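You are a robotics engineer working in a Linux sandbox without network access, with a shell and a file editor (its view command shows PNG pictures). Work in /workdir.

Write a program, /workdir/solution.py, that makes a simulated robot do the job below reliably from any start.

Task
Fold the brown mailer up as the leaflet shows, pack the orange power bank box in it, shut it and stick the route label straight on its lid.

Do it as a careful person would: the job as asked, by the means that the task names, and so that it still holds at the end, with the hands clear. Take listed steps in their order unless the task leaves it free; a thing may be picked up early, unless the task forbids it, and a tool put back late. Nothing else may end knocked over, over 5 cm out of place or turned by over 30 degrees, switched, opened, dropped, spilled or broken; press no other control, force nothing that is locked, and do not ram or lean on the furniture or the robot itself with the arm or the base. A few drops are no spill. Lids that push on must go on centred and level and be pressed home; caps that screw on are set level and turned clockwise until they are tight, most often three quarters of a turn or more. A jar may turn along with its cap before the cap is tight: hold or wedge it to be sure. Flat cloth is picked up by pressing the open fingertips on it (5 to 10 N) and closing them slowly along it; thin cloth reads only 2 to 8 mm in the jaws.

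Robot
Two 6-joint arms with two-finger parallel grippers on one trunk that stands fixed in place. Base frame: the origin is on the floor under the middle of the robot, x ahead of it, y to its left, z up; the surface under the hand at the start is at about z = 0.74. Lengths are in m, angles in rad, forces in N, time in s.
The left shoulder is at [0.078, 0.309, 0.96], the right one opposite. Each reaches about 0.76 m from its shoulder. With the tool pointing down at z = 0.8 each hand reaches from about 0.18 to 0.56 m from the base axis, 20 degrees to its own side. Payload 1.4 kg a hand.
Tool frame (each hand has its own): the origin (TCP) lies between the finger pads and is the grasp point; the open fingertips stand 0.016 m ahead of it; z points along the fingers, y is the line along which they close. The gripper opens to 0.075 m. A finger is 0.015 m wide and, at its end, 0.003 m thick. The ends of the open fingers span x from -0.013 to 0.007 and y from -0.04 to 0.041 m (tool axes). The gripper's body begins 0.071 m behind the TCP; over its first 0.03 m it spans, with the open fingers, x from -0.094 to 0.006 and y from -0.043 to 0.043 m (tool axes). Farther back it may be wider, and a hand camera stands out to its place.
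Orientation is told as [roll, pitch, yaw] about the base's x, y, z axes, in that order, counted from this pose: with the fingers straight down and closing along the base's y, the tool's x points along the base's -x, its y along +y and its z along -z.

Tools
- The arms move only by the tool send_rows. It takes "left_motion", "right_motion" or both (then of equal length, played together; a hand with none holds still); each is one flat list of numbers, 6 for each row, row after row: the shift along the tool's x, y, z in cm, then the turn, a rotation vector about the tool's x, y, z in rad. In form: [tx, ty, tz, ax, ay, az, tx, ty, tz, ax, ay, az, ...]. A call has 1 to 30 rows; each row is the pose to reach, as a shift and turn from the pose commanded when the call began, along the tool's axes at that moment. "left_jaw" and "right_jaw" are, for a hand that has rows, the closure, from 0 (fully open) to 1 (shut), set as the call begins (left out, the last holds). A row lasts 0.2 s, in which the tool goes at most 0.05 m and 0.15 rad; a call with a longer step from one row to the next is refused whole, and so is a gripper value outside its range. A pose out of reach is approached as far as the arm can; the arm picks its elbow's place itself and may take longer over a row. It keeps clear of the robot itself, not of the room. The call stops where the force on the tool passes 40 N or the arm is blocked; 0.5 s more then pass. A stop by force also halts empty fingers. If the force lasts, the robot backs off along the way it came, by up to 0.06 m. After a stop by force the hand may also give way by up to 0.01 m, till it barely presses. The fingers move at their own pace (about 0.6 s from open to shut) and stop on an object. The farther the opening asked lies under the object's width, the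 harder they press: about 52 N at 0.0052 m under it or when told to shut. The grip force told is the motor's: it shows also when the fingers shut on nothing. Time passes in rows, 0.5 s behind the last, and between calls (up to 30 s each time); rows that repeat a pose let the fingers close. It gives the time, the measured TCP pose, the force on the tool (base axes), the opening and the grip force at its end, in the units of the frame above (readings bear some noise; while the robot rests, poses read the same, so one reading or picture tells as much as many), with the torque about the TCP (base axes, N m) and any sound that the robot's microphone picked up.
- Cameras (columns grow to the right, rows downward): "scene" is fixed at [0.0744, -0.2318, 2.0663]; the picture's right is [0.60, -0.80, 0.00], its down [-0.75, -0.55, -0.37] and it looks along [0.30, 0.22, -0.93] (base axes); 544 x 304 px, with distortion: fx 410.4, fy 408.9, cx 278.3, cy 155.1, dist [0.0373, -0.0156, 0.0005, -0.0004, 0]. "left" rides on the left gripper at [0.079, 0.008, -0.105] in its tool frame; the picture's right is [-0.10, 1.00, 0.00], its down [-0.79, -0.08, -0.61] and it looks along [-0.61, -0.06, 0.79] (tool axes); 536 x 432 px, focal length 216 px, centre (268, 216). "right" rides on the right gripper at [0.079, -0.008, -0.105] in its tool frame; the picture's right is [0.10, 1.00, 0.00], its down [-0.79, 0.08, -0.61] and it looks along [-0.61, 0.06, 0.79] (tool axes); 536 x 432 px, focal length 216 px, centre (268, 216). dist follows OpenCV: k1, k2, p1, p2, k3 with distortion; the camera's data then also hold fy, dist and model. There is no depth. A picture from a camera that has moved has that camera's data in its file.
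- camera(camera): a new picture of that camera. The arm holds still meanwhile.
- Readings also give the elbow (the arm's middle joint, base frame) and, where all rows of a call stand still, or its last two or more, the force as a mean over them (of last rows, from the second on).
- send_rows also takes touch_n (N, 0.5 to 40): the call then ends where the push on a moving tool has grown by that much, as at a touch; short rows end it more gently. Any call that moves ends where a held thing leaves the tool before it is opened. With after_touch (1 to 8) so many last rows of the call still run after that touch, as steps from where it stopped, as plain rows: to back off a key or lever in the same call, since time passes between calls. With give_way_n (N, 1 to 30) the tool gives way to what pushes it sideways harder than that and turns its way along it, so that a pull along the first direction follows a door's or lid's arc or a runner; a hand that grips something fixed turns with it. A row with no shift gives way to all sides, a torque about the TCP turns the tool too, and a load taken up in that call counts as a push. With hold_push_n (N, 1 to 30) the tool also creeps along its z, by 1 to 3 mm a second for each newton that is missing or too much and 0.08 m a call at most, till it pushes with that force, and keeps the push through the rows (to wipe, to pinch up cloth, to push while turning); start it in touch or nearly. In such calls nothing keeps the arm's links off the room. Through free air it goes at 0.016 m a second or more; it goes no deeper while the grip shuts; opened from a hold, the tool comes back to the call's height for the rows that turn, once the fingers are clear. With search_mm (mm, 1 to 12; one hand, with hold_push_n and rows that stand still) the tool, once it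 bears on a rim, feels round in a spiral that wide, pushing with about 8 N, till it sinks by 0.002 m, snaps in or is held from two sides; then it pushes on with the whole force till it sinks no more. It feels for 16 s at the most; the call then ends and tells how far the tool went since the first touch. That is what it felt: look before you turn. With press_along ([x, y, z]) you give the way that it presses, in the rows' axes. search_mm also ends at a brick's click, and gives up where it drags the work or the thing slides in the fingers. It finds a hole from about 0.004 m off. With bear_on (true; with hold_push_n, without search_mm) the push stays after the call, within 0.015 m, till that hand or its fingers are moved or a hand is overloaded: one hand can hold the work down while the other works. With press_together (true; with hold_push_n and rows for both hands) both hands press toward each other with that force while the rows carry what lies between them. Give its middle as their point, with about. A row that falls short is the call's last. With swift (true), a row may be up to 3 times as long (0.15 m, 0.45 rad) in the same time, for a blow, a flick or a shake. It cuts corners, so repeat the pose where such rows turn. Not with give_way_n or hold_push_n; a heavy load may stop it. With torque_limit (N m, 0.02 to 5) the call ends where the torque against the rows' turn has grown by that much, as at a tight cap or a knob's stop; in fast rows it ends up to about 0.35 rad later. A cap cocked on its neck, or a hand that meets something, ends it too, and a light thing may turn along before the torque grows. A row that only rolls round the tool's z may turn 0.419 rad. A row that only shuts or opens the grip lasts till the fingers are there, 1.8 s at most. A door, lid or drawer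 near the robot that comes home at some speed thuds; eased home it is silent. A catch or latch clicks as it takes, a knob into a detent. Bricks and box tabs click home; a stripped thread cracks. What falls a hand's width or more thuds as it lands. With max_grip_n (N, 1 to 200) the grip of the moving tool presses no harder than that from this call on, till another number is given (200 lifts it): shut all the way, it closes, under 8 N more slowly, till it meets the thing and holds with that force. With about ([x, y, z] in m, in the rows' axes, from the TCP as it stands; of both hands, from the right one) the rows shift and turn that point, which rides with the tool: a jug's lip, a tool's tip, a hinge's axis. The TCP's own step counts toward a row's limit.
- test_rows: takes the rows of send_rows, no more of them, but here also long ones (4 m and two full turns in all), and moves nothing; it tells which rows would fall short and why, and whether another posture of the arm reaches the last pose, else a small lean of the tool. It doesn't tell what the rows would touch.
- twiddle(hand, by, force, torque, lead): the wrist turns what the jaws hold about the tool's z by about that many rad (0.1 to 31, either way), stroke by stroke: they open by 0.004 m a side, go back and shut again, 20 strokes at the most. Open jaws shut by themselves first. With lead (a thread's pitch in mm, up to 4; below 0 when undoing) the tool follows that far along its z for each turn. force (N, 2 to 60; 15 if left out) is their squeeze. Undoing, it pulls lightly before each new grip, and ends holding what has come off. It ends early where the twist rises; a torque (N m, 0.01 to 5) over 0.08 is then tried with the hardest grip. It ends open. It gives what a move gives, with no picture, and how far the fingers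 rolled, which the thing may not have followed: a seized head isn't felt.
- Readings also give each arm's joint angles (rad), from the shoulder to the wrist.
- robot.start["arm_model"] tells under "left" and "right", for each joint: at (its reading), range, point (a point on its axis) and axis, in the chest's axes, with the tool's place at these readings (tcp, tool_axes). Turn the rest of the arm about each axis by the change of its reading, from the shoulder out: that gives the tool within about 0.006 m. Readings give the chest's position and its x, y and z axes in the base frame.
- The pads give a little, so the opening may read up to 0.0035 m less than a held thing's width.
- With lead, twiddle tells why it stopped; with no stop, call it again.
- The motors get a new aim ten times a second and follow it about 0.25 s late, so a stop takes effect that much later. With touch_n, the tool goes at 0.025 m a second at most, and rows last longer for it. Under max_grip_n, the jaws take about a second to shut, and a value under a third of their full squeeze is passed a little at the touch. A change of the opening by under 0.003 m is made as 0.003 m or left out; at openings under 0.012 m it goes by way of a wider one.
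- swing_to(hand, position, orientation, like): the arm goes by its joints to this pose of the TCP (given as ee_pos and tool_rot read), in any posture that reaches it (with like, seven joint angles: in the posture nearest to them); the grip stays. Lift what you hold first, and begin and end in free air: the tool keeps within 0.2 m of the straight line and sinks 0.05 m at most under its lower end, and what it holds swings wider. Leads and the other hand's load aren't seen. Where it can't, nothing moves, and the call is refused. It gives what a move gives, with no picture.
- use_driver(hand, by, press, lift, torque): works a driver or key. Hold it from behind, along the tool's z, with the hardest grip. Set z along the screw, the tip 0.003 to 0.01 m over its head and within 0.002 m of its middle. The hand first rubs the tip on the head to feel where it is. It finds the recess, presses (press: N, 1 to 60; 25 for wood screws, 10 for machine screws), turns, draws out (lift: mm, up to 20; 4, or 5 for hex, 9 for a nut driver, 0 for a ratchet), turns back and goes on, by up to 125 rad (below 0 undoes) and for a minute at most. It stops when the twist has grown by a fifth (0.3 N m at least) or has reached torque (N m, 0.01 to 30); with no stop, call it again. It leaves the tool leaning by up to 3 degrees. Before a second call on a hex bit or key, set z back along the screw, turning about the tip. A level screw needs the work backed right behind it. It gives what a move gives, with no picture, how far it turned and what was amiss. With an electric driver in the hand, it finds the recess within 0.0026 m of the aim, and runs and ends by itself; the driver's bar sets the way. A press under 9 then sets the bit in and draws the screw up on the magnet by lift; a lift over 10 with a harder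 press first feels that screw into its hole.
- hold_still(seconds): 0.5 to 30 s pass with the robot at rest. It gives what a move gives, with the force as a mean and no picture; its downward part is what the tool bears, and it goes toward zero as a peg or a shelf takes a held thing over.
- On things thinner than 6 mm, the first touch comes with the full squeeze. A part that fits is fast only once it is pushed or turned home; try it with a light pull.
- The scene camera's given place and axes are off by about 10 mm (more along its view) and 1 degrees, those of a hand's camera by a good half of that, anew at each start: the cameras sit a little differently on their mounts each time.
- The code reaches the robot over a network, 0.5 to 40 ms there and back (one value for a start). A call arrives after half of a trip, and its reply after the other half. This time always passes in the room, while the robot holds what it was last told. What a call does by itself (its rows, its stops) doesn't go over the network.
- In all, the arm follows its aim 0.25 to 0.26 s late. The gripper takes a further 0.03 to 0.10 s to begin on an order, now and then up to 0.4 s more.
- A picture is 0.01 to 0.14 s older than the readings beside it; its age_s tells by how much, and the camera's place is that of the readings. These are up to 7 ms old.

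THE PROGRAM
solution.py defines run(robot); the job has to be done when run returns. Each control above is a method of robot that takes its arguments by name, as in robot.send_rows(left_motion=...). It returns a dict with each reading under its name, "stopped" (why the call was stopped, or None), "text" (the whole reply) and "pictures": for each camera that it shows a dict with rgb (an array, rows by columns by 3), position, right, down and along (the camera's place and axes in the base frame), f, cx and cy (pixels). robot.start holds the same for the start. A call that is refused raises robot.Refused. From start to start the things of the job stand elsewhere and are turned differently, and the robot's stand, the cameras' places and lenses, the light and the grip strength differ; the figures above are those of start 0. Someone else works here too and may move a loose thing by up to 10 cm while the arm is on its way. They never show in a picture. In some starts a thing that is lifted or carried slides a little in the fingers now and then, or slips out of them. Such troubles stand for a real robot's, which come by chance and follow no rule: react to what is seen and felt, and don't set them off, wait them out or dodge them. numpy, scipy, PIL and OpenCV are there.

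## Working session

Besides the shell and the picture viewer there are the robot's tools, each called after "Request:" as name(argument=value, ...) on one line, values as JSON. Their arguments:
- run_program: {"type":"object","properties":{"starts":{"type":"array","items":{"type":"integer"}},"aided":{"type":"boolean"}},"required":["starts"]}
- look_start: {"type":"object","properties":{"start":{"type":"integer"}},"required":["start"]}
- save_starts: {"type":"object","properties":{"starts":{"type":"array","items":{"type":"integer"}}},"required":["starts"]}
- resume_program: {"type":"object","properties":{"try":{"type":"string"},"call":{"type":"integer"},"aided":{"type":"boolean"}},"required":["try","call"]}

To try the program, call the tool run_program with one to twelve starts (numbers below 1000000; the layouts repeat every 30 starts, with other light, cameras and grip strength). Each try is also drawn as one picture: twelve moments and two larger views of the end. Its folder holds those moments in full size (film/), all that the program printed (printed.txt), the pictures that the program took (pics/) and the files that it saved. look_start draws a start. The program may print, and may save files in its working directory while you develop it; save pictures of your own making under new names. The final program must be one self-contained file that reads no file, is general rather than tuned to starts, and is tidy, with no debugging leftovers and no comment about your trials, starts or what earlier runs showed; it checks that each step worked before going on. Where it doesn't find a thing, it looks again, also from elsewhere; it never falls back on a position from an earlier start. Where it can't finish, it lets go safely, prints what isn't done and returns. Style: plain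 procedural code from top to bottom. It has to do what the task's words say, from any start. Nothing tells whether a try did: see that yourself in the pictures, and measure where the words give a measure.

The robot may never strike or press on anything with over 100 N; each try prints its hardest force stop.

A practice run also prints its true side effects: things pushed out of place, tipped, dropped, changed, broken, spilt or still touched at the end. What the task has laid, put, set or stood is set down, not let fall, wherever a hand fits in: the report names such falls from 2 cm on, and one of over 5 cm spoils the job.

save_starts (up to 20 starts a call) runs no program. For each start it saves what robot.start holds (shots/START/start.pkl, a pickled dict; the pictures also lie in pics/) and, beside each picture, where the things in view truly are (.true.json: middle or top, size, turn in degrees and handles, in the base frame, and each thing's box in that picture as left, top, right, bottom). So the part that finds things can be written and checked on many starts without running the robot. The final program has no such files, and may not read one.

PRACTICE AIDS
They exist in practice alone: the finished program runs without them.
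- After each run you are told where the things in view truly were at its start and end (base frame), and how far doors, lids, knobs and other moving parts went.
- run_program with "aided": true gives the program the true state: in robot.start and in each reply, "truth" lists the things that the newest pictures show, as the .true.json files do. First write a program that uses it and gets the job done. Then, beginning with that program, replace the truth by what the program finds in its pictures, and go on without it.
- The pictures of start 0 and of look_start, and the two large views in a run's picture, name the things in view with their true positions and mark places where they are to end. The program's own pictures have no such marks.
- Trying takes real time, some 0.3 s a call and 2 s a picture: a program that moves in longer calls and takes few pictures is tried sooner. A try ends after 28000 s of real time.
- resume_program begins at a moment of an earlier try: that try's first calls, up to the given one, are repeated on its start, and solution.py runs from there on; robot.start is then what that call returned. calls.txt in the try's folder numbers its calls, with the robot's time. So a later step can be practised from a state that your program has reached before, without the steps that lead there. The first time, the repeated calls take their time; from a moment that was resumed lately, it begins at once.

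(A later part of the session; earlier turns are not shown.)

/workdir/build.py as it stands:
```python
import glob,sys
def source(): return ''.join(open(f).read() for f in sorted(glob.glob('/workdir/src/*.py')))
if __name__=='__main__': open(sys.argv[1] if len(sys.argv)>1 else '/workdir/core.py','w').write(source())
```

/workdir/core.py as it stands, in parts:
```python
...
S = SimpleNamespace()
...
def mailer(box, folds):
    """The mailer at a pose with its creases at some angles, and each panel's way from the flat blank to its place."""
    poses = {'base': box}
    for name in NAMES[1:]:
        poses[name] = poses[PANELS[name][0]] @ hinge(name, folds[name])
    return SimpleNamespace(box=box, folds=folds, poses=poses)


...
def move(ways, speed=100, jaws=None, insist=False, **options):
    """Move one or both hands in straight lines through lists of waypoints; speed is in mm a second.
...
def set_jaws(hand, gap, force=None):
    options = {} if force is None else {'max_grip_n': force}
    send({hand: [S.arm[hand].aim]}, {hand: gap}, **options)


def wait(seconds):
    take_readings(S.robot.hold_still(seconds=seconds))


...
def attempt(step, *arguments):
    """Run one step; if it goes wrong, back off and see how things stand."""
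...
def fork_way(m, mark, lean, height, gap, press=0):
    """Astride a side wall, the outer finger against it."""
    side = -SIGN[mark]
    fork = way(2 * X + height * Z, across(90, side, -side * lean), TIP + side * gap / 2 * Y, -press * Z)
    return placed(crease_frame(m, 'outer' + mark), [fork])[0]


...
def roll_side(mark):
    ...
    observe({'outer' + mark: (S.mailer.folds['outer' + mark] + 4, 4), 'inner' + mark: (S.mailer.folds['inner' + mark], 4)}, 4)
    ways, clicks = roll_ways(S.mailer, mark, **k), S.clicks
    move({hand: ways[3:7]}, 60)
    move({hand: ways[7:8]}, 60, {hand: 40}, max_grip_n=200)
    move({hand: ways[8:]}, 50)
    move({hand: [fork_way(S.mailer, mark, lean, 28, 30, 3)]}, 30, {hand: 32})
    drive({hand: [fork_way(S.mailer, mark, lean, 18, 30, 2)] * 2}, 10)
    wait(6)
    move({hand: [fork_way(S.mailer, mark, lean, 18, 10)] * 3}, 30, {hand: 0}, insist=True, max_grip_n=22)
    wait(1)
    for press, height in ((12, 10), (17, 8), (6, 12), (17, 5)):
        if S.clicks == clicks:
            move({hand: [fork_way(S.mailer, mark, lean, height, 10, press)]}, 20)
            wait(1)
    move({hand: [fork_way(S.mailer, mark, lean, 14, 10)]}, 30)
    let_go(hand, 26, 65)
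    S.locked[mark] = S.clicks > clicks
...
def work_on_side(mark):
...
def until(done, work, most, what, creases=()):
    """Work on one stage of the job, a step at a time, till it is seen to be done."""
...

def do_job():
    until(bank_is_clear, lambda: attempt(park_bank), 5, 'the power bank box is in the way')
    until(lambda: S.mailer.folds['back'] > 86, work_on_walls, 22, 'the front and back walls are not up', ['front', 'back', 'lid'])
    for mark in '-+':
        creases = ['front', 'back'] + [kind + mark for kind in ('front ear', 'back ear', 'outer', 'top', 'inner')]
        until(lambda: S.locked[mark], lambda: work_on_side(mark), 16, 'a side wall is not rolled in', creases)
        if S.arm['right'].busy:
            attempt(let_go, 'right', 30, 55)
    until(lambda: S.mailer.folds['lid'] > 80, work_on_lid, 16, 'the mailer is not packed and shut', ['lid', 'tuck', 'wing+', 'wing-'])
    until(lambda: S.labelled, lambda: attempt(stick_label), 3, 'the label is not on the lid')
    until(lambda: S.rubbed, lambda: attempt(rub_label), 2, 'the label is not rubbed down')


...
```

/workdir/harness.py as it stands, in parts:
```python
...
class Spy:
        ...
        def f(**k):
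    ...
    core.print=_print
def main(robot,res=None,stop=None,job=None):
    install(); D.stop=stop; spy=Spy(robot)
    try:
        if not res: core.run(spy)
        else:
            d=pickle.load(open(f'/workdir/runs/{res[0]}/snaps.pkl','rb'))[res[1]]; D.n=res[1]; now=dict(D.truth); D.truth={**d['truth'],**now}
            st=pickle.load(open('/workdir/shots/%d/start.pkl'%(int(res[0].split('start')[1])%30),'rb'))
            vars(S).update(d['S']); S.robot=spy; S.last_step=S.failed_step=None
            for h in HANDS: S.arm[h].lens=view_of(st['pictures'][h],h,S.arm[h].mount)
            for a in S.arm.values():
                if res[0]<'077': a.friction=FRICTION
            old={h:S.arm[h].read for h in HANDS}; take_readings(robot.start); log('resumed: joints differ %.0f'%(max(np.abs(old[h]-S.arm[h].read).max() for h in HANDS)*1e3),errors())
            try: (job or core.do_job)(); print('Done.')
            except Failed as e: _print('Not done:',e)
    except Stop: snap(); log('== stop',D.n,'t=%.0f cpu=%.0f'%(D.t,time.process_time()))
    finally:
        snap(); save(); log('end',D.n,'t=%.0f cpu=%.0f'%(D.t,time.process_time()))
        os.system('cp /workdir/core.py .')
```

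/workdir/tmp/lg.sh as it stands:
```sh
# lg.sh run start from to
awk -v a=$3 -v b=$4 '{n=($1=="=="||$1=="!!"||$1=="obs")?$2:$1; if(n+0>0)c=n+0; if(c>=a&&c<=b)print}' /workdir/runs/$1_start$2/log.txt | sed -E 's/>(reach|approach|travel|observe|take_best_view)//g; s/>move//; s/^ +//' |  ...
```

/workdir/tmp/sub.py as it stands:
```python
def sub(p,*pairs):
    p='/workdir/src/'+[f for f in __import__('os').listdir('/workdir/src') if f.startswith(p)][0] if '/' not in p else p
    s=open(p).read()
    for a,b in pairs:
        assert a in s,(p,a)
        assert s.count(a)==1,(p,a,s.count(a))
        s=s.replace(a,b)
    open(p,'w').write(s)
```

```bash
cd /workdir; grep '^==\|^!!' runs/082_start1/log.txt | head -40; bash tmp/lg.sh 082 1 338 425
```

```text
== 314 roll_side - at (406,24,-83) t=551 cpu=0
== 347 carry_by_front (410,60,0) at (407,13,-84) t=601 cpu=2
!! 348 carry_by_front went wrong: the arm fell short of a pose
!! 350 While backing off: the arm fell short of a pose
!! 351 While backing off: the arm fell short of a pose
== 356 carry_by_front (410,60,0) at (406,14,-83) t=613 cpu=5
== 371 fold_back at (412,62,-1) t=640 cpu=7
== 400 carry_by_front (410,20,-85) at (414,47,-2) t=687 cpu=9
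== 413 press_side - at (416,25,-85) t=717 cpu=13
== 419 fold_ear back ear- at (415,24,-85) t=726 cpu=14
== 443 press_side - at (417,14,-86) t=772 cpu=16
== 450 fold_ear back ear- at (418,12,-87) t=782 cpu=16
== 466 nudge_back at (419,9,-87) t=807 cpu=18
== 473 roll_side - at (416,11,-85) t=817 cpu=18
== 506 nudge_back at (415,15,-83) t=867 cpu=19
== 513 roll_side - at (414,15,-82) t=878 cpu=20
!! 532 roll_side went wrong: stopped in row 4 (left hand): the force on the tool passed its limit at 42 N (the readings are from after the stop); the commanded pose is now the measured one
== 541 nudge_back at (421,12,-83) t=919 cpu=22
== 557 roll_side - at (418,14,-82) t=940 cpu=22
!! 579 roll_side went wrong: stopped in row 2 (left hand): the arm was blocked; the commanded pose is now the measured one
== 588 roll_side - at (421,14,-81) t=984 cpu=24
!! 618 roll_side went wrong: stopped in row 2 (left hand): the arm was blocked; the commanded pose is now the measured one
== 627 roll_side - at (424,13,-81) t=1036 cpu=27
!! 661 roll_side went wrong: stopped in row 4 (left hand): the arm was blocked; the commanded pose is now the measured one
== 670 roll_side - at (419,18,-80) t=1094 cpu=29
!! 700 roll_side went wrong: stopped in row 2 (left hand): the arm was blocked; the commanded pose is now the measured one
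== 709 nudge_back at (415,21,-79) t=1146 cpu=31
== 725 roll_side - at (414,26,-77) t=1168 cpu=32
!! 759 Not done: a side wall is not rolled in
338 roll_side:1980>wait 
339 roll_side:1979 l(-83,-4,13)e(-3,-3,7)g9/35 L3:14 
340 roll_side:1980>wait 
341 roll_side:1981 l(-86,-2,18)e(-1,-0,2)g9/35 
342 roll_side:1982>let_go>set_jaws l(-84,1,20)e(2,-2,4)g26/0 
343 roll_side:1982>let_go l(-83,-34,70)e(4,-3,1)g26/0 
344 roll_side:1985 l(-233,-33,117)e(-0,1,-1)g26/0 in-=108
obs 347 slr err(-1,-0,-0) to-70/103 in-108/82
== 347 carry_by_front (410,60,0) at (407,13,-84) t=601 cpu=2
348 carry_by_front:1623>seize l(-65,-38,108)e(10,38,28)g44/0 L1:13  left hand out of reach, approached as far as the arm can: row 16 (row 16: the arm would meet the other
!! 348 carry_by_front went wrong: the arm fell short of a pose
349 back_off:1410 l(-68,-29,106)e(5,4,0)g64/0 
350 back_off:1412 l(-68,-30,102)e(4,2,-60)g64/0 L3:21  left hand out of reach, approached as far as the arm can: row 1 (row 1: the arm would meet the other arm; short by 
!! 350 While backing off: the arm fell short of a pose
351 back_off:1410 r(55,-60,29)e(-8,-17,-9)g23/0  right hand out of reach, approached as far as the arm can: row 1 (row 1: the arm would meet the other arm; short by 0.00
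!! 351 While backing off: the arm fell short of a pose
352 take_stock:1435 l(-45,12,209)e(-2,-19,0)g64/0 
353 take_stock:1435>command_anew 
obs 356 slr err(-1,0,-0) fe-90/85 be-90/84? to-70/103? in-108/83?
== 356 carry_by_front (410,60,0) at (406,14,-83) t=613 cpu=5
357 carry_by_front:1623>seize>make_room>park r(477,-240,217)e(26,11,-17)g23/0 
358 carry_by_front:1623>seize>make_room>park r(481,-270,227)e(-3,3,-7)g23/0 
359 carry_by_front:1623>seize>make_room>park>command_anew 
360 carry_by_front:1623>seize l(-27,-52,77)e(-0,-2,-2)g45/0 
obs 362 sl err(-0,-3,-0) fr90/94 be-90/86 ou-90/86 to-70/103 in-108/82
363 carry_by_front:1623>seize l(-28,-58,38)e(-6,-1,1)g45/0 
364 carry_by_front:1623>seize>grasp>set_jaws l(-28,-53,36)e(-5,-1,-1)g3/27 fr=92 be-=89 ou-=87 to-=66 in-=70 box(-1,-5,0)
365 carry_by_front:1623>seize>grasp>wait in-=68
366 carry_by_front:1625>carry l(-31,-54,37)e(-1,2,-1)g3/26 fr=89 be-=86 ou-=51 to-=53 in-=63 box(-49,17,82)
367 carry_by_front:1633>let_go>set_jaws l(-32,-53,34)e(-2,2,-4)g45/0 fr=83
368 carry_by_front:1633>let_go l(-28,-55,87)e(2,-0,-0)g45/0 
369 carry_by_front:1634 l(21,-15,208)e(2,3,1)g45/0 
obs 371 sl err(-1,-1,0) ou-51/85? to-53/103 in-63/82
== 371 fold_back at (412,62,-1) t=640 cpu=7
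plan 26 along=28 side=-1 lean=0
plan 23 side=1 lean_out=-26 lean=-12
372 fold_back:1792 l(23,179,38)e(-4,-2,-2)g0/37 
373 fold_back:1793 r(25,-33,86)e(-3,2,-1)g0/40 
obs 376 slr err(-0,-1,0) ou-51/87? to-53/103 in-63/82
377 fold_back:1794 r(28,-19,5)e(-0,3,1)g0/40 L4:14 fr=58 ba=82
378 fold_back:1795 l(27,69,49)e(-2,-2,5)g0/37 
379 fold_back:1796>drive l(28,56,53)e(-2,-4,5)g0/37 ba=88
380 fold_back:1796>drive l(29,51,48)e(-1,2,-1)g0/36 ba=93
381 fold_back:1796>drive l(33,49,37)e(4,13,-9)g0/36 
382 fold_back:1796>drive l(31,50,32)e(6,15,-9)g0/36 box(2,-9,-1)
383 fold_back:1796>drive l(31,48,29)e(6,16,-5)g0/36 fr=60 box(0,-6,-0)
384 fold_back:1796>drive l(31,48,15)e(7,23,-11)g0/36 L4:10 
385 fold_back:1798>drive l(29,49,4)e(5,27,-15)g0/36 L4:11 
386 fold_back:1799>wait 
387 fold_back:1798>drive l(28,50,2)e(4,28,-18)g0/36 L4:20 
388 fold_back:1799>wait 
389 fold_back:1798>drive l(28,51,2)e(4,28,-18)g0/36 L4:21 
390 fold_back:1799>wait 
391 fold_back:1798>drive l(28,51,2)e(4,28,-18)g0/36 L4:21 
392 fold_back:1799>wait 
393 fold_back:1798>drive l(29,52,3)e(5,28,-17)g0/37 L4:21 
394 fold_back:1799>wait 
395 fold_back:1801 l(13,123,82)e(1,0,-3)g0/36 ba=88
396 fold_back:1802 r(30,-11,90)e(5,6,4)g0/40 fr=66
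397 fold_back:1803 r(-4,-2,124)e(-1,-0,-3)g0/41 
obs 400 slr err(-1,1,0) li-18/-21 be-86/2? ou-50/84 to-53/103 in-62/82
== 400 carry_by_front (410,20,-85) at (414,47,-2) t=687 cpu=9
401 carry_by_front:1623>seize>make_room>park r(-196,-551,236)e(-0,2,2)g0/40 
402 carry_by_front:1623>seize l(-32,-80,72)e(-3,3,-1)g45/0 
obs 404 sl err(-1,-1,0) be-86/2? ou-50/84 to-53/103 in-62/82
405 carry_by_front:1623>seize l(-31,-61,33)e(-2,5,-2)g45/0 
406 carry_by_front:1623>seize>grasp>set_jaws l(-28,-67,33)e(-1,3,-1)g3/27 
407 carry_by_front:1623>seize>grasp>wait 
408 carry_by_front:1625>carry l(-28,-55,36)e(2,3,-1)g3/27 fr=88 ba=86 box(1,-24,-82)
409 carry_by_front:1633>let_go>set_jaws l(-29,-54,35)e(2,4,-2)g45/0 fr=83
410 carry_by_front:1633>let_go l(-45,-53,85)e(3,-3,3)g45/0 
411 carry_by_front:1634 l(-27,-58,99)e(2,-2,2)g45/0 
obs 413 sl err(-1,1,-1) be-86/2? ou-50/85 to-53/103 in-62/82
== 413 press_side - at (416,25,-85) t=717 cpu=13
plan 26 rise=90 lean=0 side=-1
414 press_side:1998 l(-85,-5,91)e(2,-0,1)g30/0 
obs 416 sl err(-0,-0,-1) be-88/2 ou-50/88 to-53/103 in-62/82
417 press_side:1999 l(-84,-10,63)e(-2,-1,1)g30/0 fe-=92 in-=66
418 press_side:2000>wait fe-=99
419 press_side:2001 l(-81,-5,90)e(3,-3,0)g30/0 fe-=92
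== 419 fold_ear back ear- at (415,24,-85) t=726 cpu=14
420 fold_ear:1890>hold>seize>make_room>park l(-498,-163,236)e(1,2,2)g30/0 
421 fold_ear:1890>hold>seize r(48,-63,78)e(-1,1,-1)g45/0 
obs 423 sr err(-1,-1,-0) fe-92/87 be-88/2 ou-52/84? to-53/102? in-65/82
424 fold_ear:1890>hold>seize r(50,-61,37)e(-4,-2,0)g45/0 
425 fold_ear:1890>hold>seize>grasp>set_jaws r(49,-57,38)e(-1,1,1)g3/27 
```

```bash
cd /workdir && cat src/h_carry.py; sed -n 343,356p runs/082_start1/calls.txt
```

```text
# ---------------------------------------------------------------- taking hold of the mailer

WALL = 59.7
GRIPS = dict(along=[-28, 28], side=[1, -1])     # beside the front wall's notch, with the camera to either end


def ray(degrees):
    return cos(degrees) * X + sin(degrees) * Z


def across(degrees, side, lean):
    """In a crease's frame: the fingers close across the crease and point at it from an angle, leaning along it."""
    return pointing(sin(lean) * Y - cos(lean) * ray(degrees), side * Y)


def front_way(m, along, side, lean, angle=90, height=36, press=0):
    """Gripping the front wall, with the wall at an angle."""
    grip = way(along * Y + height * ray(angle), across(angle, side, lean), push=-press * Z)
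    return placed(crease_frame(m, 'front'), [grip])[0]


def anchor_way(m, along, side, lean, tilt, gap, behind, height=1.5, press=0, pull=0, toward_outer=0):
    """Astride the front crease, with the inner fingertip on the base, `behind` the crease."""
    R, thickness = across(90 + tilt, side, lean), 1.25 * (1 + np.sign(tilt))
    shift = side * toward_outer * gap * Y
    p = along * Y - (behind + thickness) * X + height * Z + rotated(R, shift)
    tip = TIP - side * (gap / 2 + thickness) * Y + shift
    return placed(crease_frame(m, 'front'), [way(p, R, tip, -pull * X - press * Z)])[0]


def landing_ways(m, k, tilt, press):
    return [anchor_way(m, **k, tilt=tilt, gap=OPEN, behind=11.8, height=height, press=force, toward_outer=share)
            for height, force, share in ((35 + 0.6 * m.folds['front'], 0, 0), (9, 0, 0), (-3, 0, 0), (1.5, press, 0.2 * (tilt < 0)))]


def land(hand, k, tilt, press):
    """Set the open fingers down astride the front wall, the inner one pinning the base."""
    ways = approach(hand, lambda m: landing_ways(m, k, tilt, press), OPEN)
    move({hand: ways[:2]}, 60)
    settle(hand)
    move({hand: ways[2:]}, 30)


def gather(hand, k):
    """Grip the front wall where it stands low: the outer finger closes under it step by step and stands it up."""
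    land(hand, k, 0, 12)
    for gap, behind in ((WALL + 1, 9), (WALL - 5, 7), (WALL - 12, 5), (WALL - 22, 4), (18, 4)):
        move({hand: [anchor_way(S.mailer, **k, tilt=0, gap=gap + 1, behind=behind, press=12, pull=3)]})
        set_jaws(hand, gap, 200)
        if S.arm[hand].squeeze > 24:
            raise Failed('the front wall jams between the fingers')
    move({hand: [front_way(S.mailer, **k, height=3)]}, 40)
    grasp(hand, 25, 1, 6)
    S.mailer = folded(S.mailer, {'front': 90})


def seize_ways(m, along, side, lean):
    angle = max(m.folds['front'], 66)
    grip = way(along * Y + 36 * ray(m.folds['front']), across(angle, side, lean))
    return placed(crease_frame(m, 'front'), [shifted(grip, 42 * ray(angle)), grip])


def seize(hand, k):
    """Grip the front wall where it stands high."""
    move({hand: approach(hand, lambda m: seize_ways(m, **k), 45)}, 60)
    grasp(hand, 25, 1, 6)


def side_way(m, mark, lean=35, height=24, press=0):
    """Gripping a side wall that is rolled in."""
    grip = way(SIGN[mark] * 84.8 * X + height * Z, pointing(sin(lean) * Y - cos(lean) * Z, -Y), push=-press * Z)
    return placed(m.box, [grip])[0]


def seize_side(hand, mark):
    move({hand: approach(hand, lambda m: [side_way(m, mark, height=80), side_way(m, mark)], 36)}, 60)
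    grasp(hand, 25, 4, 14)


# ---------------------------------------------------------------- moving the mailer

def table_room(m, boxes):
    """How far the mailer, at some poses, keeps from the things and the robot, and its base from the table's edges."""
    free = (GRID[..., 0] > 125).astype(np.uint8)
    for T, half in obstacles():
        corners = apply(T, np.array(list(itertools.product((-1, 1), repeat=3))) * half)
        cv2.fillConvexPoly(free, cv2.convexHull(((corners - GRID[0, 0])[:, 1::-1] / 4).round().astype(np.int32)), 0)
    distance = 4 * (cv2.distanceTransform(free, cv2.DIST_L2, 5) - cv2.distanceTransform(1 - free, cv2.DIST_L2, 5))
    poses = np.array(list(moved(m, np.eye(4)).poses.values()))[EDGE_OWNERS[::5]]
    points = rotated(poses[:, :3, :3], EDGE_POINTS[::5]) + poses[:, :3, 3]
    cells = np.clip((apply(boxes, points) - GRID[0, 0])[..., :2] / 4, 0, np.array(free.shape) - 1).round().astype(int)
    return np.minimum(distance[cells[..., 0], cells[..., 1]].min(-1), within_table(boxes[..., :3, 3]) - 35)


def station(m, liked, planners):
    """A place for the mailer at which all of some plans leave room: where it is, or else near a liked place."""
    offsets = np.array(list(itertools.product(range(-80, 121, 20), range(-80, 201, 20), range(-30, 31, 10))))
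    boxes = on_table(*(liked + offsets).T)
    spare = table_room(m, boxes)
    cost = np.linalg.norm(offsets / [50, 70, 25], axis=1) + np.exp((25 - spare) / 10)
    trials, here = [], abs(wrap(yaw_of(m.box) - liked[2])) < 38
    for _ in range(12):
        box = m.box if here and not trials else boxes[cost.argmin()]
        bonus = (box is m.box) * (13 if S.last_step in (carry_by_front, carry_by_side) else 7)
        room = table_room(m, box) + bonus
        for planner in list(planners):
            if room > max([worst for worst, _ in trials], default=-1e3):
                room = min(room, planner(moved(m, box)).room + bonus)
                planners = [planner] + [other for other in planners if other is not planner]
        trials.append((room, box))
        if room > 14 - 1.2 * len(trials):
            break
        apart = np.c_[boxes[:, :2, 3] - box[:2, 3], wrap(liked[2] + offsets[:, 2] - yaw_of(box))] / [45, 45, 18]
        cost += 2.5 * np.exp(-(apart ** 2).sum(1))
    return max(trials, key=lambda trial: trial[0])[1]


def carry_leg(m, goal, grips):
    """Plan the mailer's way over the table; give the grip to begin with and the poses to take it through.

    Each grip is a hand, how much it is shunned, and a waypoint each for taking hold and for carrying. The way may change grips.
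    """
    xs, ys = (m.box[i, 3] + np.arange(-700, 701, 25) for i in range(2))
    xs, ys = xs[(xs > min(240, m.box[0, 3]) - 30) & (xs < 690)], ys[(ys > -260) & (ys < 450)]
    places = np.stack(np.meshgrid(xs, ys, yaw_of(m.box) + np.arange(0, 360, 12), indexing='ij'), -1)
    boxes = on_table(*np.moveaxis(places, -1, 0))
    spare = table_room(m, boxes)
    spare[[0, -1]] = spare[:, [0, -1]] = -1e3
    usable = spare > min(-10, table_room(m, m.box) - 10)
    taking, toll = np.full((2, len(grips) + 1) + spare.shape, np.inf)
    for i, (hand, shunned, *ways) in enumerate(grips):
        for costs, w in zip((taking, toll), ways):
            T = boxes[usable] @ (inverse(m.box) @ pose_of(w))
            q = posture(hand, T)
            body = apply(T, [(0, 0, -20), (-60, 0, -80), (60, 0, -105), (-44, 0, -170)]), np.full(4, 45)
            room = np.minimum.reduce([150 * joint_margin(q), 50 * np.nan_to_num(q[:, 2] - 0.55), gap_to_trunk(body) - 12])
            costs[i][usable] = np.where(room > 0, 1 + shunned + 6 * np.exp(-room / 8) + np.exp((25 - spare[usable]) / 8), np.inf)
    index, taking = np.arange(toll.size).reshape(toll.shape), np.maximum(taking, toll)
    links = [(np.roll(index, step, (1, 2, 3)), np.linalg.norm(step)) for step in itertools.product((-1, 0, 1), repeat=3)]
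    valid, hub = np.isfinite(taking), np.broadcast_to(index[-1], toll.shape)
    first = np.concatenate([index[np.isfinite(toll)]] * len(links) + [index[valid], hub[valid]])
    second = np.concatenate([to[np.isfinite(toll)] for to, _ in links] + [hub[valid], index[valid]])
    costs = np.concatenate([toll[np.isfinite(toll)] * length for _, length in links] + [taking[valid] * 15] * 2)
    begin, end = (np.linalg.norm(np.c_[places[..., :2].reshape(-1, 2) - T[:2, 3], 2 * wrap(
        places[..., 2].ravel() - yaw_of(T))], axis=1) for T in (m.box, goal))
    total, before = dijkstra(csr_matrix((costs, (first, second)), (toll.size,) * 2), indices=index[-1].flat[begin.argmin()],
                             return_predecessors=True)
    route = [index[-1].flat[(total[index[-1].ravel()] + 3 * end ** 1.5).argmin()]]
    while before[route[0]] >= 0:
        route.insert(0, before[route[0]])
    layers, cells = np.divmod(route, spare.size)
    if len(route) < 3:
        if not valid.reshape(len(toll), -1)[:, cells[0]].any():
            raise Failed('the mailer cannot be carried from here')
        return taking.reshape(len(toll), -1)[:, cells[0]].argmin(), m.box[None]
    count = (layers[1:] != layers[1]).argmax()
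    path = places.reshape(-1, 3)[cells[1:count + 1]]
    if count == len(route) - 2 and end[cells[-1]] < 45:
        path = np.vstack([path[:max(1, count - 1)], [*goal[:2, 3], yaw_of(goal)]])
    path[:, 2] = np.unwrap(path[:, 2], period=360)
    path[1:-1] = (path[:-2] + path[1:-1] + path[2:]) / 3
    return layers[1], on_table(*path.T)


def carry(hand, grip, boxes, press=1):
    """Slide the mailer, a little lifted where it is gripped, through some poses."""
    local = placed(inverse(S.mailer.box), [grip])
    ways = [placed(pose(4 * Z) @ box, local)[0] for box in boxes]
    make_room(hand, ways)
    S.mailer = moved(S.mailer, boxes[-1])
    move({hand: ways + [way(ways[-1].p - 4 * Z, ways[-1].R, push=-press * Z)]}, 110)


def carry_by_front(goal):
    """Carry the mailer by its front wall, as far toward a goal as one grip will do."""
    low = S.mailer.folds['front'] < 58
    choices = [(hand, dict(along=along, side=side, lean=lean)) for hand in HANDS
               for along, side, lean in itertools.product(*GRIPS.values(), (-28, -14, 0, 14, 28))]
    whims = np.random.default_rng(S.failures).random(len(choices)) * min(S.failures, 1)
    grips = [(hand, abs(k['lean']) / 50 + whim, (landing_ways(S.mailer, k, 0, 0) if low else seize_ways(S.mailer, **k))[0],
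              front_way(S.mailer, **k, height=3 if low else 36)) for (hand, k), whim in zip(choices, whims)]
    chosen, boxes = carry_leg(S.mailer, goal, grips)
    hand, k = choices[chosen]
    (gather if low else seize)(hand, k)
    rest = max(S.mailer.folds['front'] * (not low), 48)
    carry(hand, front_way(S.mailer, **k, height=3 if low else 36), boxes)
    if low:
        wait(max(1, 7 - len(boxes) / 3))
        set_jaws(hand, OPEN, 200)
        S.arm[hand].busy = False
        aside = shifted(way_now(hand), 14 * crease_frame(S.mailer, 'front')[:3, 0] + 2 * Z)
        move({hand: [aside, shifted(aside, 70 * Z)]}, 80)
    else:
        let_go(hand, 45)
    observe({'front': (rest, 8)}, 12, [hand])


def shove_ways(m, edge, distance, rise, bearing, roll):
    """A shut fingertip on the table pushes one of the flat blank's edges; also gives where that leaves the blank."""
    point, inward = (part[np.ravel(edge)].reshape(np.shape(edge)[:-1] + (3,)) for part in (EDGE_POINTS * [1, 1, 0], -EDGE_NORMALS))
    R = pointing(cos(rise) * (cos(bearing) * X + sin(bearing) * Y) - sin(rise) * Z, -X, roll)
    ways = placed(m.box, [way(point + ahead * inward + height * Z, np.eye(3), push=-press * Z) for ahead, height, press in
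                          ((-14, 40, 0), (-14, 0, 0), (-14, 0, 3), (distance, 0, 3), (distance - 10, 0, 1), (distance - 10, 40, 0))])
    centre = np.array([0, 55, 0])
    lever = np.cross(point - centre, inward)[..., 2:]
    slide = distance / (1 + (lever / 125) ** 2)
    R_slid = spin(Z, (slide * lever / 125 ** 2)[..., 0])
    return [way(w.p, R, push=w.push) for w in ways], m.box @ pose(centre + slide * inward - R_slid @ centre, R_slid)


def shove_blank():
    """Push the flat blank to where its front wall can be pinched."""
    beside = np.round(EDGE_POINTS[:, None, :2] + EDGE_NORMALS[:, None, :2] * np.array([[3], [12], [26]]) + 279.5).astype(int)
    edges = np.flatnonzero((cv2.dilate(PLAN, np.ones((3, 3)))[tuple(np.clip(beside, 0, 559).T[::-1])] < 0).all(0))

    def plan(hand, pincher):
        def rooms(along, side, lean, **k):
            ways, box = shove_ways(S.mailer, **k)
            after = np.min(np.broadcast_arrays(*pinch_rooms(moved(S.mailer, box), pincher, along=along, side=side, lean=lean)), 0)
            hopeless = np.linalg.norm(apply(box, CREASE['front'])[:, :2] - [380, 50], axis=1) * (after < -100)
            return [3 * ease(hand, ways), 3 * within_table(ways[0].p), 3 * table_room(S.mailer, box), after - 8 - hopeless / 5]
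        return search(rooms, 20, edge=list(edges), distance=(15, 40, 100), rise=(55, 85, 90), bearing=(-70, 0, 70),
                      roll=(-120, 0, 120), **GRIPS, lean=(-25, 0, 25))

    hand, best = max(((hand, plan(hand, pincher)) for hand in HANDS for pincher in HANDS), key=lambda choice: choice[1].merit)
    k = {name: value for name, value in best.options.items() if name not in ('along', 'side', 'lean')}
    move({hand: approach(hand, lambda m: shove_ways(m, **k)[0], 0)}, 50)
    S.mailer = moved(S.mailer, shove_ways(S.mailer, **k)[1])
    observe(shift=20)


343 595.9 s send_rows
344 600.6 s send_rows
345 600.6 s camera
346 600.6 s camera
347 600.6 s camera
348 606.4 s send_rows
349 607.7 s send_rows
350 608.4 s send_rows
351 609.6 s send_rows
352 612.0 s send_rows
353 612.8 s swing_to
354 612.8 s camera
355 612.8 s camera
356 612.8 s camera
```

```bash
cd /workdir && bash tmp/lg.sh 082 1 323 341; python - <<'E'
import json,glob
print(open('/workdir/runs/082_start1/calls.txt').read().split('\n')[325:345])
E
ls runs/082_start1; ls runs/082_start1/film | head -20
```

```text
obs 323 slr err(-2,-1,-0) 
324 roll_side:1969 l(-125,-7,85)e(-7,1,-6)g0/38 ou-=64 to-=7 in-=6
325 roll_side:1970 l(-106,-3,62)e(-2,1,-2)g40/0 ou-=87 to-=4 in-=3
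326 roll_side:1971 l(-68,4,47)e(5,-4,3)g40/0 be-=91 ou-=90 to-=91 in-=25
327 roll_side:1972 l(-72,1,29)e(2,-5,-0)g32/0 in-=54
328 roll_side:1973>drive l(-72,-0,19)e(1,-5,-0)g32/1 to-=93 in-=61
329 roll_side:1973>drive l(-76,-3,17)e(-2,-1,-2)g32/1 in-=66
330 roll_side:1974>wait fe-=89
331 roll_side:1975 l(-83,-2,19)e(-1,-3,-1)g13/4 to-=70 in-=105
332 roll_side:1976>wait in-=110
333 roll_side:1979 l(-82,-1,18)e(1,-4,7)g9/35 L3:12 
334 roll_side:1980>wait 
335 roll_side:1979 l(-83,-4,14)e(-3,-3,5)g9/35 L3:15 
336 roll_side:1980>wait 
337 roll_side:1979 l(-85,-1,18)e(-0,-1,4)g9/35 
338 roll_side:1980>wait 
339 roll_side:1979 l(-83,-4,13)e(-3,-3,7)g9/35 L3:14 
340 roll_side:1980>wait 
341 roll_side:1981 l(-86,-2,18)e(-1,-0,2)g9/35 
['326 568.8 s send_rows', '327 569.9 s send_rows', '328 570.6 s send_rows', '329 571.4 s send_rows', '330 577.9 s hold_still', '331 579.2 s send_rows', '332 580.7 s hold_still', '333 582.0 s send_rows', '334 583.5 s hold_still', '335 584.5 s send_rows', '336 586.0 s hold_still', '337 587.3 s send_rows', '338 588.8 s hold_still', '339 590.1 s send_rows', '340 591.7 s hold_still', '341 593.5 s send_rows', '342 594.4 s send_rows', '343 595.9 s send_rows', '344 600.6 s send_rows', '345 600.6 s camera']
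calls.txt
core.py
film
film.png
log.txt
moves.pkl
pics
pics.pkl
printed.txt
snaps.pkl
solution.py
00_551s.png
01_613s.png
02_687s.png
03_717s.png
04_772s.png
05_817s.png
06_888s.png
07_951s.png
08_1036s.png
09_1094s.png
10_1149s.png
11_1216s.png
```

```bash
cd /workdir && PYTHONPATH=tmp python - <<'E'
from sub import sub
sub('j_',("insist=True, max_grip_n=22)","insist=True, max_grip_n=8)"))
sub('n_',("""def do_job():
    until(bank_is_clear, lambda: attempt(park_bank), 5, 'the power bank box is in the way')
    until(lambda: S.mailer.folds['back'] > 86, work_on_walls, 22, 'the front and back walls are not up', ['front', 'back', 'lid'])
    for mark in '-+':
        creases = ['front', 'back'] + [kind + mark for kind in ('front ear', 'back ear', 'outer', 'top', 'inner')]
        until(lambda: S.locked[mark], lambda: work_on_side(mark), 16, 'a side wall is not rolled in', creases)
        if S.arm['right'].busy:
            attempt(let_go, 'right', 30, 55)
    until(lambda: S.mailer.folds['lid'] > 80, work_on_lid, 16, 'the mailer is not packed and shut', ['lid', 'tuck', 'wing+', 'wing-'])
    until(lambda: S.labelled, lambda: attempt(stick_label), 3, 'the label is not on the lid')
    until(lambda: S.rubbed, lambda: attempt(rub_label), 2, 'the label is not rubbed down')
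""","""def fold_walls():
    until(bank_is_clear, lambda: attempt(park_bank), 5, 'the power bank box is in the way')
    until(lambda: S.mailer.folds['back'] > 86, work_on_walls, 22, 'the front and back walls are not up', ['front', 'back', 'lid'])


def fold_sides():
    for mark in '-+':
        creases = ['front', 'back'] + [kind + mark for kind in ('front ear', 'back ear', 'outer', 'top', 'inner')]
        until(lambda: S.locked[mark], lambda: work_on_side(mark), 16, 'a side wall is not rolled in', creases)
        if S.arm['right'].busy:
            attempt(let_go, 'right', 30, 55)


def pack_and_shut():
    until(lambda: S.mailer.folds['lid'] > 80, work_on_lid, 16, 'the mailer is not packed and shut', ['lid', 'tuck', 'wing+', 'wing-'])


def label_lid():
    until(lambda: S.labelled, lambda: attempt(stick_label), 3, 'the label is not on the lid')
    until(lambda: S.rubbed, lambda: attempt(rub_label), 2, 'the label is not rubbed down')


def do_job():
    fold_walls()
    fold_sides()
    pack_and_shut()
    label_lid()
"""))
sub('/workdir/harness.py',("def main(robot,res=None,stop=None,job=None):","""def stages(first):
    fs=[core.fold_walls,core.fold_sides,core.pack_and_shut,core.label_lid]
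    return lambda: [f() for f in fs[first:]]
def main(robot,res=None,stop=None,job=None):"""))
E
python build.py; cat > solution.py <<'E'
import sys; sys.path.insert(0,'/workdir')
import harness, core
def run(robot):
    harness.main(robot,res=('076_start1',314),job=lambda: core.attempt(core.roll_side,'-'))
E
```

```text
(no output)
```

Request:
resume_program(try="076_start1", call=314, aided=true)

```text
start 1: the program ran to its end; ended at 590 s after 28 calls; force stops 0; side effects: post box front is still touched; picture: runs/083_start1/film.png
truly, at the start (base frame, m): brown mailer middle [0.452, 0.021, 0.741], turned 172.0 degrees; orange power bank box middle [0.334, 0.255, 0.755], turned 118.0 degrees; brown mailer inside top [0.452, 0.017, 0.743], turned 172.0 degrees; route label middle [0.536, -0.284, 0.815], turned -67.0 degrees; brown mailer tuck flap middle [0.421, -0.213, 0.741], turned to -0.0 degrees (shut 90.0, open 0.0); brown mailer right lid wing middle [0.333, -0.125, 0.741], turned to 0.0 degrees (shut 90.0, open 0.0); label feeder middle [0.579, -0.266, 0.777], turned -67.0 degrees; brown mailer lid middle [0.431, -0.138, 0.741], turned to -0.0 degrees (shut 90.0, open 0.0)
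truly, at the end (base frame, m): brown mailer middle [0.407, 0.013, 0.742], turned -84.0 degrees; orange power bank box middle [0.466, 0.553, 0.755], turned 118.0 degrees; brown mailer inside top [0.411, 0.013, 0.743], turned -84.0 degrees; route label middle [0.536, -0.284, 0.815], turned -67.0 degrees; brown mailer left wall top middle [0.399, 0.097, 0.801], turned to 83.7 degrees (shut 90.0, open 0.0); brown mailer right front ear middle [0.366, -0.099, 0.77], turned to -1.1 degrees (shut 90.0, open 0.0); brown mailer left front ear middle [0.37, 0.094, 0.77], turned to 89.4 degrees (shut 90.0, open 0.0); brown mailer front wall middle [0.356, 0.007, 0.771], turned to 89.8 degrees (shut 90.0, open 0.0); brown mailer left inner wall middle [0.399, 0.094, 0.773], turned to 95.5 degrees (shut 90.0, open 0.0); brown mailer left outer wall middle [0.398, 0.101, 0.771], turned to 89.5 degrees (shut 90.0, open 0.0); brown mailer left back ear middle [0.428, 0.1, 0.77], turned to 89.4 degrees (shut 90.0, open 0.0); brown mailer right outer wall middle [0.419, -0.105, 0.742], turned to 0.7 degrees (shut 90.0, open 0.0); brown mailer right wall top middle [0.422, -0.137, 0.742], turned to 0.0 degrees (shut 90.0, open 0.0); brown mailer left lid wing middle [0.466, 0.118, 0.848], turned to 0.8 degrees (shut 90.0, open 0.0); brown mailer back wall middle [0.459, 0.018, 0.771], turned to 88.3 degrees (shut 90.0, open 0.0); brown mailer right back ear middle [0.479, -0.086, 0.769], turned to -24.1 degrees (shut 90.0, open 0.0)
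truly, parts that move: brown mailer tuck flap turns from 90 (shut) to 0 (open) degrees: -0 at the start, -0 to -0 on the way, -0 at the end; brown mailer right lid wing turns from 90 (shut) to 0 (open) degrees: 0 at the start, 0 to 0.3 on the way, 0.3 at the end; brown mailer lid turns from 90 (shut) to 0 (open) degrees: -0 at the start, -17.7 to -0 on the way, -17.7 at the end; brown mailer right front ear turns from 90 (shut) to 0 (open) degrees: -1.1 at the start, -1.1 to -1.1 on the way, -1.1 at the end; brown mailer front wall turns from 90 (shut) to 0 (open) degrees: 90.8 at the start, 60.9 to 90.8 on the way, 89.8 at the end; brown mailer left lid wing turns from 90 (shut) to 0 (open) degrees: 0.8 at the start, 0.8 to 0.8 on the way, 0.8 at the end; brown mailer left back ear turns from 90 (shut) to 0 (open) degrees: 87.5 at the start, 87.5 to 90.7 on the way, 89.4 at the end; brown mailer right outer wall turns from 90 (shut) to 0 (open) degrees: 0.3 at the start, 0.2 to 0.7 on the way, 0.7 at the end
Done.
```

```bash
cd /workdir && bash tmp/lg.sh 083 1 326 360
```

```text
326 roll_side:1971 l(-67,2,48)e(4,-5,3)g40/2 be-=91 ou-=90 to-=91 in-=24
327 roll_side:1972 l(-71,1,31)e(3,-6,1)g32/1 in-=54
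328 roll_side:1973>drive l(-71,-1,19)e(1,-5,-1)g32/0 to-=93 in-=61
329 roll_side:1973>drive l(-75,-3,18)e(-1,-2,-2)g32/0 in-=66
330 roll_side:1974>wait fe-=89
331 roll_side:1975 l(-80,-2,20)e(0,-6,1)g19/10 to-=81 in-=86
332 roll_side:1976>wait to-=71 in-=109
333 roll_side:1979 l(-81,-1,19)e(1,-5,7)g9/22 L3:12 to-=74 in-=106
334 roll_side:1980>wait to-=76 in-=104
335 roll_side:1979 l(-83,-3,14)e(-1,-3,4)g9/23 L3:15 ba=86 to-=82 in-=99 heard: click
336 roll_side:1980>wait ba=88 to-=84 in-=96
337 roll_side:1981 l(-85,-2,18)e(-0,-1,2)g9/22 
338 roll_side:1982>let_go>set_jaws l(-86,-1,18)e(1,0,3)g26/0 
339 roll_side:1982>let_go l(-83,-37,70)e(3,-3,1)g26/0 
obs 342 slr err(-1,-1,-0) 
end 342 t=590 cpu=2
```

```bash
cd /workdir && PYTHONPATH=tmp python - <<'E'
from sub import sub
sub('j_',("""    move({hand: [fork_way(S.mailer, mark, lean, 18, 10)] * 3}, 30, {hand: 0}, insist=True, max_grip_n=8)
""","""    for gap in (22, 14, 8):
        move({hand: [fork_way(S.mailer, mark, lean, 18, gap + 1)]}, 40, {hand: gap}, insist=True)
"""))
E
python build.py
```

```text
(no output)
```

Request:
resume_program(try="076_start1", call=314, aided=true)

```text
start 1: the program ran to its end; ended at 595 s after 35 calls; force stops 0; side effects: post box front is still touched; picture: runs/084_start1/film.png
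truly, at the start (base frame, m): brown mailer middle [0.452, 0.021, 0.741], turned 172.0 degrees; orange power bank box middle [0.334, 0.255, 0.755], turned 118.0 degrees; brown mailer inside top [0.452, 0.017, 0.743], turned 172.0 degrees; route label middle [0.536, -0.284, 0.815], turned -67.0 degrees; brown mailer tuck flap middle [0.421, -0.213, 0.741], turned to -0.0 degrees (shut 90.0, open 0.0); brown mailer right lid wing middle [0.333, -0.125, 0.741], turned to 0.0 degrees (shut 90.0, open 0.0); label feeder middle [0.579, -0.266, 0.777], turned -67.0 degrees; brown mailer lid middle [0.431, -0.138, 0.741], turned to -0.0 degrees (shut 90.0, open 0.0)
truly, at the end (base frame, m): brown mailer middle [0.408, 0.012, 0.742], turned -84.0 degrees; orange power bank box middle [0.466, 0.553, 0.755], turned 118.0 degrees; brown mailer inside top [0.412, 0.012, 0.743], turned -84.0 degrees; route label middle [0.536, -0.284, 0.815], turned -67.0 degrees; brown mailer left wall top middle [0.399, 0.096, 0.801], turned to 80.0 degrees (shut 90.0, open 0.0); brown mailer left front ear middle [0.37, 0.093, 0.77], turned to 89.5 degrees (shut 90.0, open 0.0); brown mailer right front ear middle [0.367, -0.101, 0.77], turned to -1.1 degrees (shut 90.0, open 0.0); brown mailer front wall middle [0.356, 0.006, 0.771], turned to 90.0 degrees (shut 90.0, open 0.0); brown mailer left inner wall middle [0.399, 0.093, 0.773], turned to 99.2 degrees (shut 90.0, open 0.0); brown mailer left outer wall middle [0.399, 0.1, 0.771], turned to 89.6 degrees (shut 90.0, open 0.0); brown mailer left back ear middle [0.429, 0.099, 0.77], turned to 89.4 degrees (shut 90.0, open 0.0); brown mailer right outer wall middle [0.42, -0.106, 0.742], turned to 0.8 degrees (shut 90.0, open 0.0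); brown mailer right wall top middle [0.423, -0.139, 0.742], turned to 0.0 degrees (shut 90.0, open 0.0); brown mailer left lid wing middle [0.467, 0.117, 0.848], turned to 0.8 degrees (shut 90.0, open 0.0); brown mailer back wall middle [0.46, 0.017, 0.771], turned to 88.3 degrees (shut 90.0, open 0.0); brown mailer right back ear middle [0.48, -0.087, 0.769], turned to -24.6 degrees (shut 90.0, open 0.0)
truly, parts that move: brown mailer tuck flap turns from 90 (shut) to 0 (open) degrees: -0 at the start, -0 to -0 on the way, -0 at the end; brown mailer right lid wing turns from 90 (shut) to 0 (open) degrees: 0 at the start, 0 to 0.3 on the way, 0.3 at the end; brown mailer lid turns from 90 (shut) to 0 (open) degrees: -0 at the start, -17.7 to -0 on the way, -17.7 at the end; brown mailer right front ear turns from 90 (shut) to 0 (open) degrees: -1.1 at the start, -1.1 to -1.1 on the way, -1.1 at the end; brown mailer front wall turns from 90 (shut) to 0 (open) degrees: 90.8 at the start, 60.7 to 90.8 on the way, 90 at the end; brown mailer left lid wing turns from 90 (shut) to 0 (open) degrees: 0.8 at the start, 0.8 to 0.8 on the way, 0.8 at the end; brown mailer left back ear turns from 90 (shut) to 0 (open) degrees: 87.5 at the start, 87.5 to 90.5 on the way, 89.4 at the end; brown mailer right outer wall turns from 90 (shut) to 0 (open) degrees: 0.3 at the start, 0.2 to 0.9 on the way, 0.8 at the end
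Done.
```

```bash
cd /workdir && bash tmp/lg.sh 084 1 326 360
```

```text
326 roll_side:1970 l(-107,-7,61)e(-6,1,-3)g40/0 ou-=87 to-=4 in-=3
327 roll_side:1971 l(-67,3,47)e(4,-5,2)g40/0 be-=90 ou-=90 to-=90 in-=27
328 roll_side:1972 l(-72,1,30)e(3,-6,1)g32/1 in-=54
329 roll_side:1973>drive l(-72,-0,20)e(1,-5,0)g32/1 to-=92 in-=62
330 roll_side:1973>drive l(-76,-2,18)e(-1,-2,-2)g32/0 in-=66
331 roll_side:1974>wait fe-=89
332 roll_side:1976 l(-78,-3,17)e(-2,-2,-3)g21/5 to-=84 in-=82 stopped in row 1 (left hand): the held thing left the tool; the commanded pose is now the measured one
333 roll_side:1976 r(50,-52,36)e(1,-12,-2)g3/26 
334 roll_side:1976 l(-80,-3,18)e(-2,-0,-2)g21/5 
335 roll_side:1976 l(-83,-2,19)e(-1,-1,-0)g14/0 to-=70 in-=108 stopped in row 1 (left hand): the held thing left the tool; the commanded pose is now the measured one
336 roll_side:1976 r(49,-52,36)e(1,-11,-2)g3/26 
337 roll_side:1976 l(-85,-1,20)e(-0,0,0)g14/0 
338 roll_side:1976 l(-85,-1,20)e(-0,-2,1)g9/24 
339 roll_side:1977>wait 
340 roll_side:1980 l(-78,-2,20)e(0,-7,8)g9/24 L3:10 
341 roll_side:1981>wait to-=72
342 roll_side:1980 l(-82,-3,15)e(-1,-3,6)g9/24 L3:14 to-=77 in-=103
343 roll_side:1981>wait to-=80 in-=100 heard: click
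344 roll_side:1982 l(-85,-2,18)e(-0,-1,2)g9/24 ba=88
345 roll_side:1983>let_go>set_jaws l(-84,-0,18)e(1,-1,3)g26/0 
346 roll_side:1983>let_go l(-82,-36,69)e(3,-4,-0)g26/0 
obs 349 slr err(-1,-2,0) 
end 349 t=595 cpu=2
```

```bash
cd /workdir && PYTHONPATH=tmp python - <<'E'
from sub import sub
sub('j_',("""    for gap in (22, 14, 8):
        move({hand: [fork_way(S.mailer, mark, lean, 18, gap + 1)]}, 40, {hand: gap}, insist=True)
    wait(1)
    for press, height in ((12, 10), (17, 8), (6, 12), (17, 5)):
        if S.clicks == clicks:
            move({hand: [fork_way(S.mailer, mark, lean, height, 10, press)]}, 20)
            wait(1)
    move({hand: [fork_way(S.mailer, mark, lean, 14, 10)]}, 30)
""","""    for gap in (8.9, 8.4, 9.2):
        if S.clicks == clicks:
            move({hand: [fork_way(S.mailer, mark, lean, 19, 10)] * 3}, 30, {hand: gap}, insist=True, max_grip_n=22)
            wait(1)
            move({hand: [fork_way(S.mailer, mark, lean, 12, 10, 10)]}, 20)
            move({hand: [fork_way(S.mailer, mark, lean, 10, 10, 17)]}, 20)
            wait(2)
            move({hand: [fork_way(S.mailer, mark, lean, 11, 10, 3)]}, 20)
            set_jaws(hand, 14)
            move({hand: [fork_way(S.mailer, mark, lean, 19, 12)]}, 30)
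"""))
E
python build.py
```

```text
(no output)
```

Request:
resume_program(try="076_start1", call=314, aided=true)

```text
start 1: the program ran to its end; ended at 605 s after 39 calls; force stops 0; side effects: post box front is still touched; picture: runs/085_start1/film.png
truly, at the start (base frame, m): brown mailer middle [0.452, 0.021, 0.741], turned 172.0 degrees; orange power bank box middle [0.334, 0.255, 0.755], turned 118.0 degrees; brown mailer inside top [0.452, 0.017, 0.743], turned 172.0 degrees; route label middle [0.536, -0.284, 0.815], turned -67.0 degrees; brown mailer tuck flap middle [0.421, -0.213, 0.741], turned to -0.0 degrees (shut 90.0, open 0.0); brown mailer right lid wing middle [0.333, -0.125, 0.741], turned to 0.0 degrees (shut 90.0, open 0.0); label feeder middle [0.579, -0.266, 0.777], turned -67.0 degrees; brown mailer lid middle [0.431, -0.138, 0.741], turned to -0.0 degrees (shut 90.0, open 0.0)
truly, at the end (base frame, m): brown mailer middle [0.406, 0.013, 0.741], turned -84.0 degrees; orange power bank box middle [0.466, 0.553, 0.755], turned 118.0 degrees; brown mailer inside top [0.41, 0.013, 0.743], turned -84.0 degrees; route label middle [0.536, -0.284, 0.815], turned -67.0 degrees; brown mailer left wall top middle [0.397, 0.098, 0.801], turned to 81.5 degrees (shut 90.0, open 0.0); brown mailer right front ear middle [0.366, -0.099, 0.77], turned to -1.1 degrees (shut 90.0, open 0.0); brown mailer left front ear middle [0.369, 0.094, 0.77], turned to 89.5 degrees (shut 90.0, open 0.0); brown mailer front wall middle [0.355, 0.007, 0.771], turned to 90.1 degrees (shut 90.0, open 0.0); brown mailer left inner wall middle [0.398, 0.094, 0.773], turned to 97.7 degrees (shut 90.0, open 0.0); brown mailer left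 outer wall middle [0.397, 0.101, 0.771], turned to 89.6 degrees (shut 90.0, open 0.0); brown mailer right outer wall middle [0.419, -0.104, 0.742], turned to 0.8 degrees (shut 90.0, open 0.0); brown mailer left back ear middle [0.427, 0.101, 0.77], turned to 89.4 degrees (shut 90.0, open 0.0); brown mailer right wall top middle [0.423, -0.137, 0.742], turned to 0.0 degrees (shut 90.0, open 0.0); brown mailer left lid wing middle [0.465, 0.118, 0.848], turned to 0.8 degrees (shut 90.0, open 0.0); brown mailer back wall middle [0.458, 0.019, 0.771], turned to 88.5 degrees (shut 90.0, open 0.0); brown mailer right back ear middle [0.479, -0.085, 0.769], turned to -24.3 degrees (shut 90.0, open 0.0)
truly, parts that move: brown mailer tuck flap turns from 90 (shut) to 0 (open) degrees: -0 at the start, -0 to -0 on the way, -0 at the end; brown mailer right lid wing turns from 90 (shut) to 0 (open) degrees: 0 at the start, 0 to 0.3 on the way, 0.3 at the end; brown mailer lid turns from 90 (shut) to 0 (open) degrees: -0 at the start, -17.7 to -0 on the way, -17.7 at the end; brown mailer right front ear turns from 90 (shut) to 0 (open) degrees: -1.1 at the start, -1.1 to -1.1 on the way, -1.1 at the end; brown mailer front wall turns from 90 (shut) to 0 (open) degrees: 90.8 at the start, 61.6 to 90.8 on the way, 90.1 at the end; brown mailer left lid wing turns from 90 (shut) to 0 (open) degrees: 0.8 at the start, 0.8 to 0.8 on the way, 0.8 at the end; brown mailer left back ear turns from 90 (shut) to 0 (open) degrees: 87.5 at the start, 87.5 to 90.6 on the way, 89.4 at the end; brown mailer right outer wall turns from 90 (shut) to 0 (open) degrees: 0.3 at the start, 0.2 to 0.8 on the way, 0.8 at the end
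Done.
```

```bash
cd /workdir && bash tmp/lg.sh 085 1 326 370
```

```text
326 roll_side:1971 l(-67,4,49)e(5,-5,4)g40/1 be-=91 ou-=90 to-=91 in-=24
327 roll_side:1972 l(-71,2,30)e(3,-5,0)g32/0 in-=54
328 roll_side:1973>drive l(-71,0,20)e(1,-6,0)g32/1 to-=93 in-=60
329 roll_side:1973>drive l(-76,-3,16)e(-3,-1,-3)g32/1 in-=67
330 roll_side:1974>wait fe-=89
331 roll_side:1977 l(-83,-3,19)e(-1,-3,-2)g13/3 to-=70 in-=106
332 roll_side:1978>wait in-=110
333 roll_side:1979 l(-82,1,24)e(3,-4,10)g8/52  stopped in row 1 (left hand): the held thing left the tool; the commanded pose is now the measured one
334 roll_side:1979 r(48,-53,36)e(-1,-9,-2)g3/27 
335 roll_side:1979 l(-82,-2,18)e(-1,-4,4)g8/52 
336 roll_side:1980 l(-83,-4,17)e(-2,-3,5)g8/52 L3:15 
337 roll_side:1981>wait 
338 roll_side:1982 l(-85,-3,18)e(-2,-1,6)g8/52 
339 roll_side:1983>set_jaws l(-85,-3,18)e(-2,-1,6)g14/0 
340 roll_side:1984 l(-85,-2,20)e(-1,-0,-0)g14/0 
341 roll_side:1977 l(-85,-2,20)e(-0,0,-0)g9/9 
342 roll_side:1978>wait 
343 roll_side:1979 l(-82,-2,18)e(0,-3,4)g9/11 to-=81 in-=100 heard: click
344 roll_side:1980 l(-81,-6,6)e(-5,-4,-6)g9/10 L3:16 ba=88
345 roll_side:1981>wait 
346 roll_side:1982 l(-85,-5,6)e(-4,-1,-6)g9/8 
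347 roll_side:1983>set_jaws l(-86,-4,7)e(-4,1,-5)g14/0 in-=98
348 roll_side:1984 l(-83,0,20)e(1,-1,-0)g14/0 
349 roll_side:1985>let_go>set_jaws l(-84,-0,21)e(0,0,0)g26/0 
350 roll_side:1985>let_go l(-82,-36,74)e(2,-2,0)g26/0 
obs 353 slr err(-1,-1,0) 
end 353 t=605 cpu=2
```

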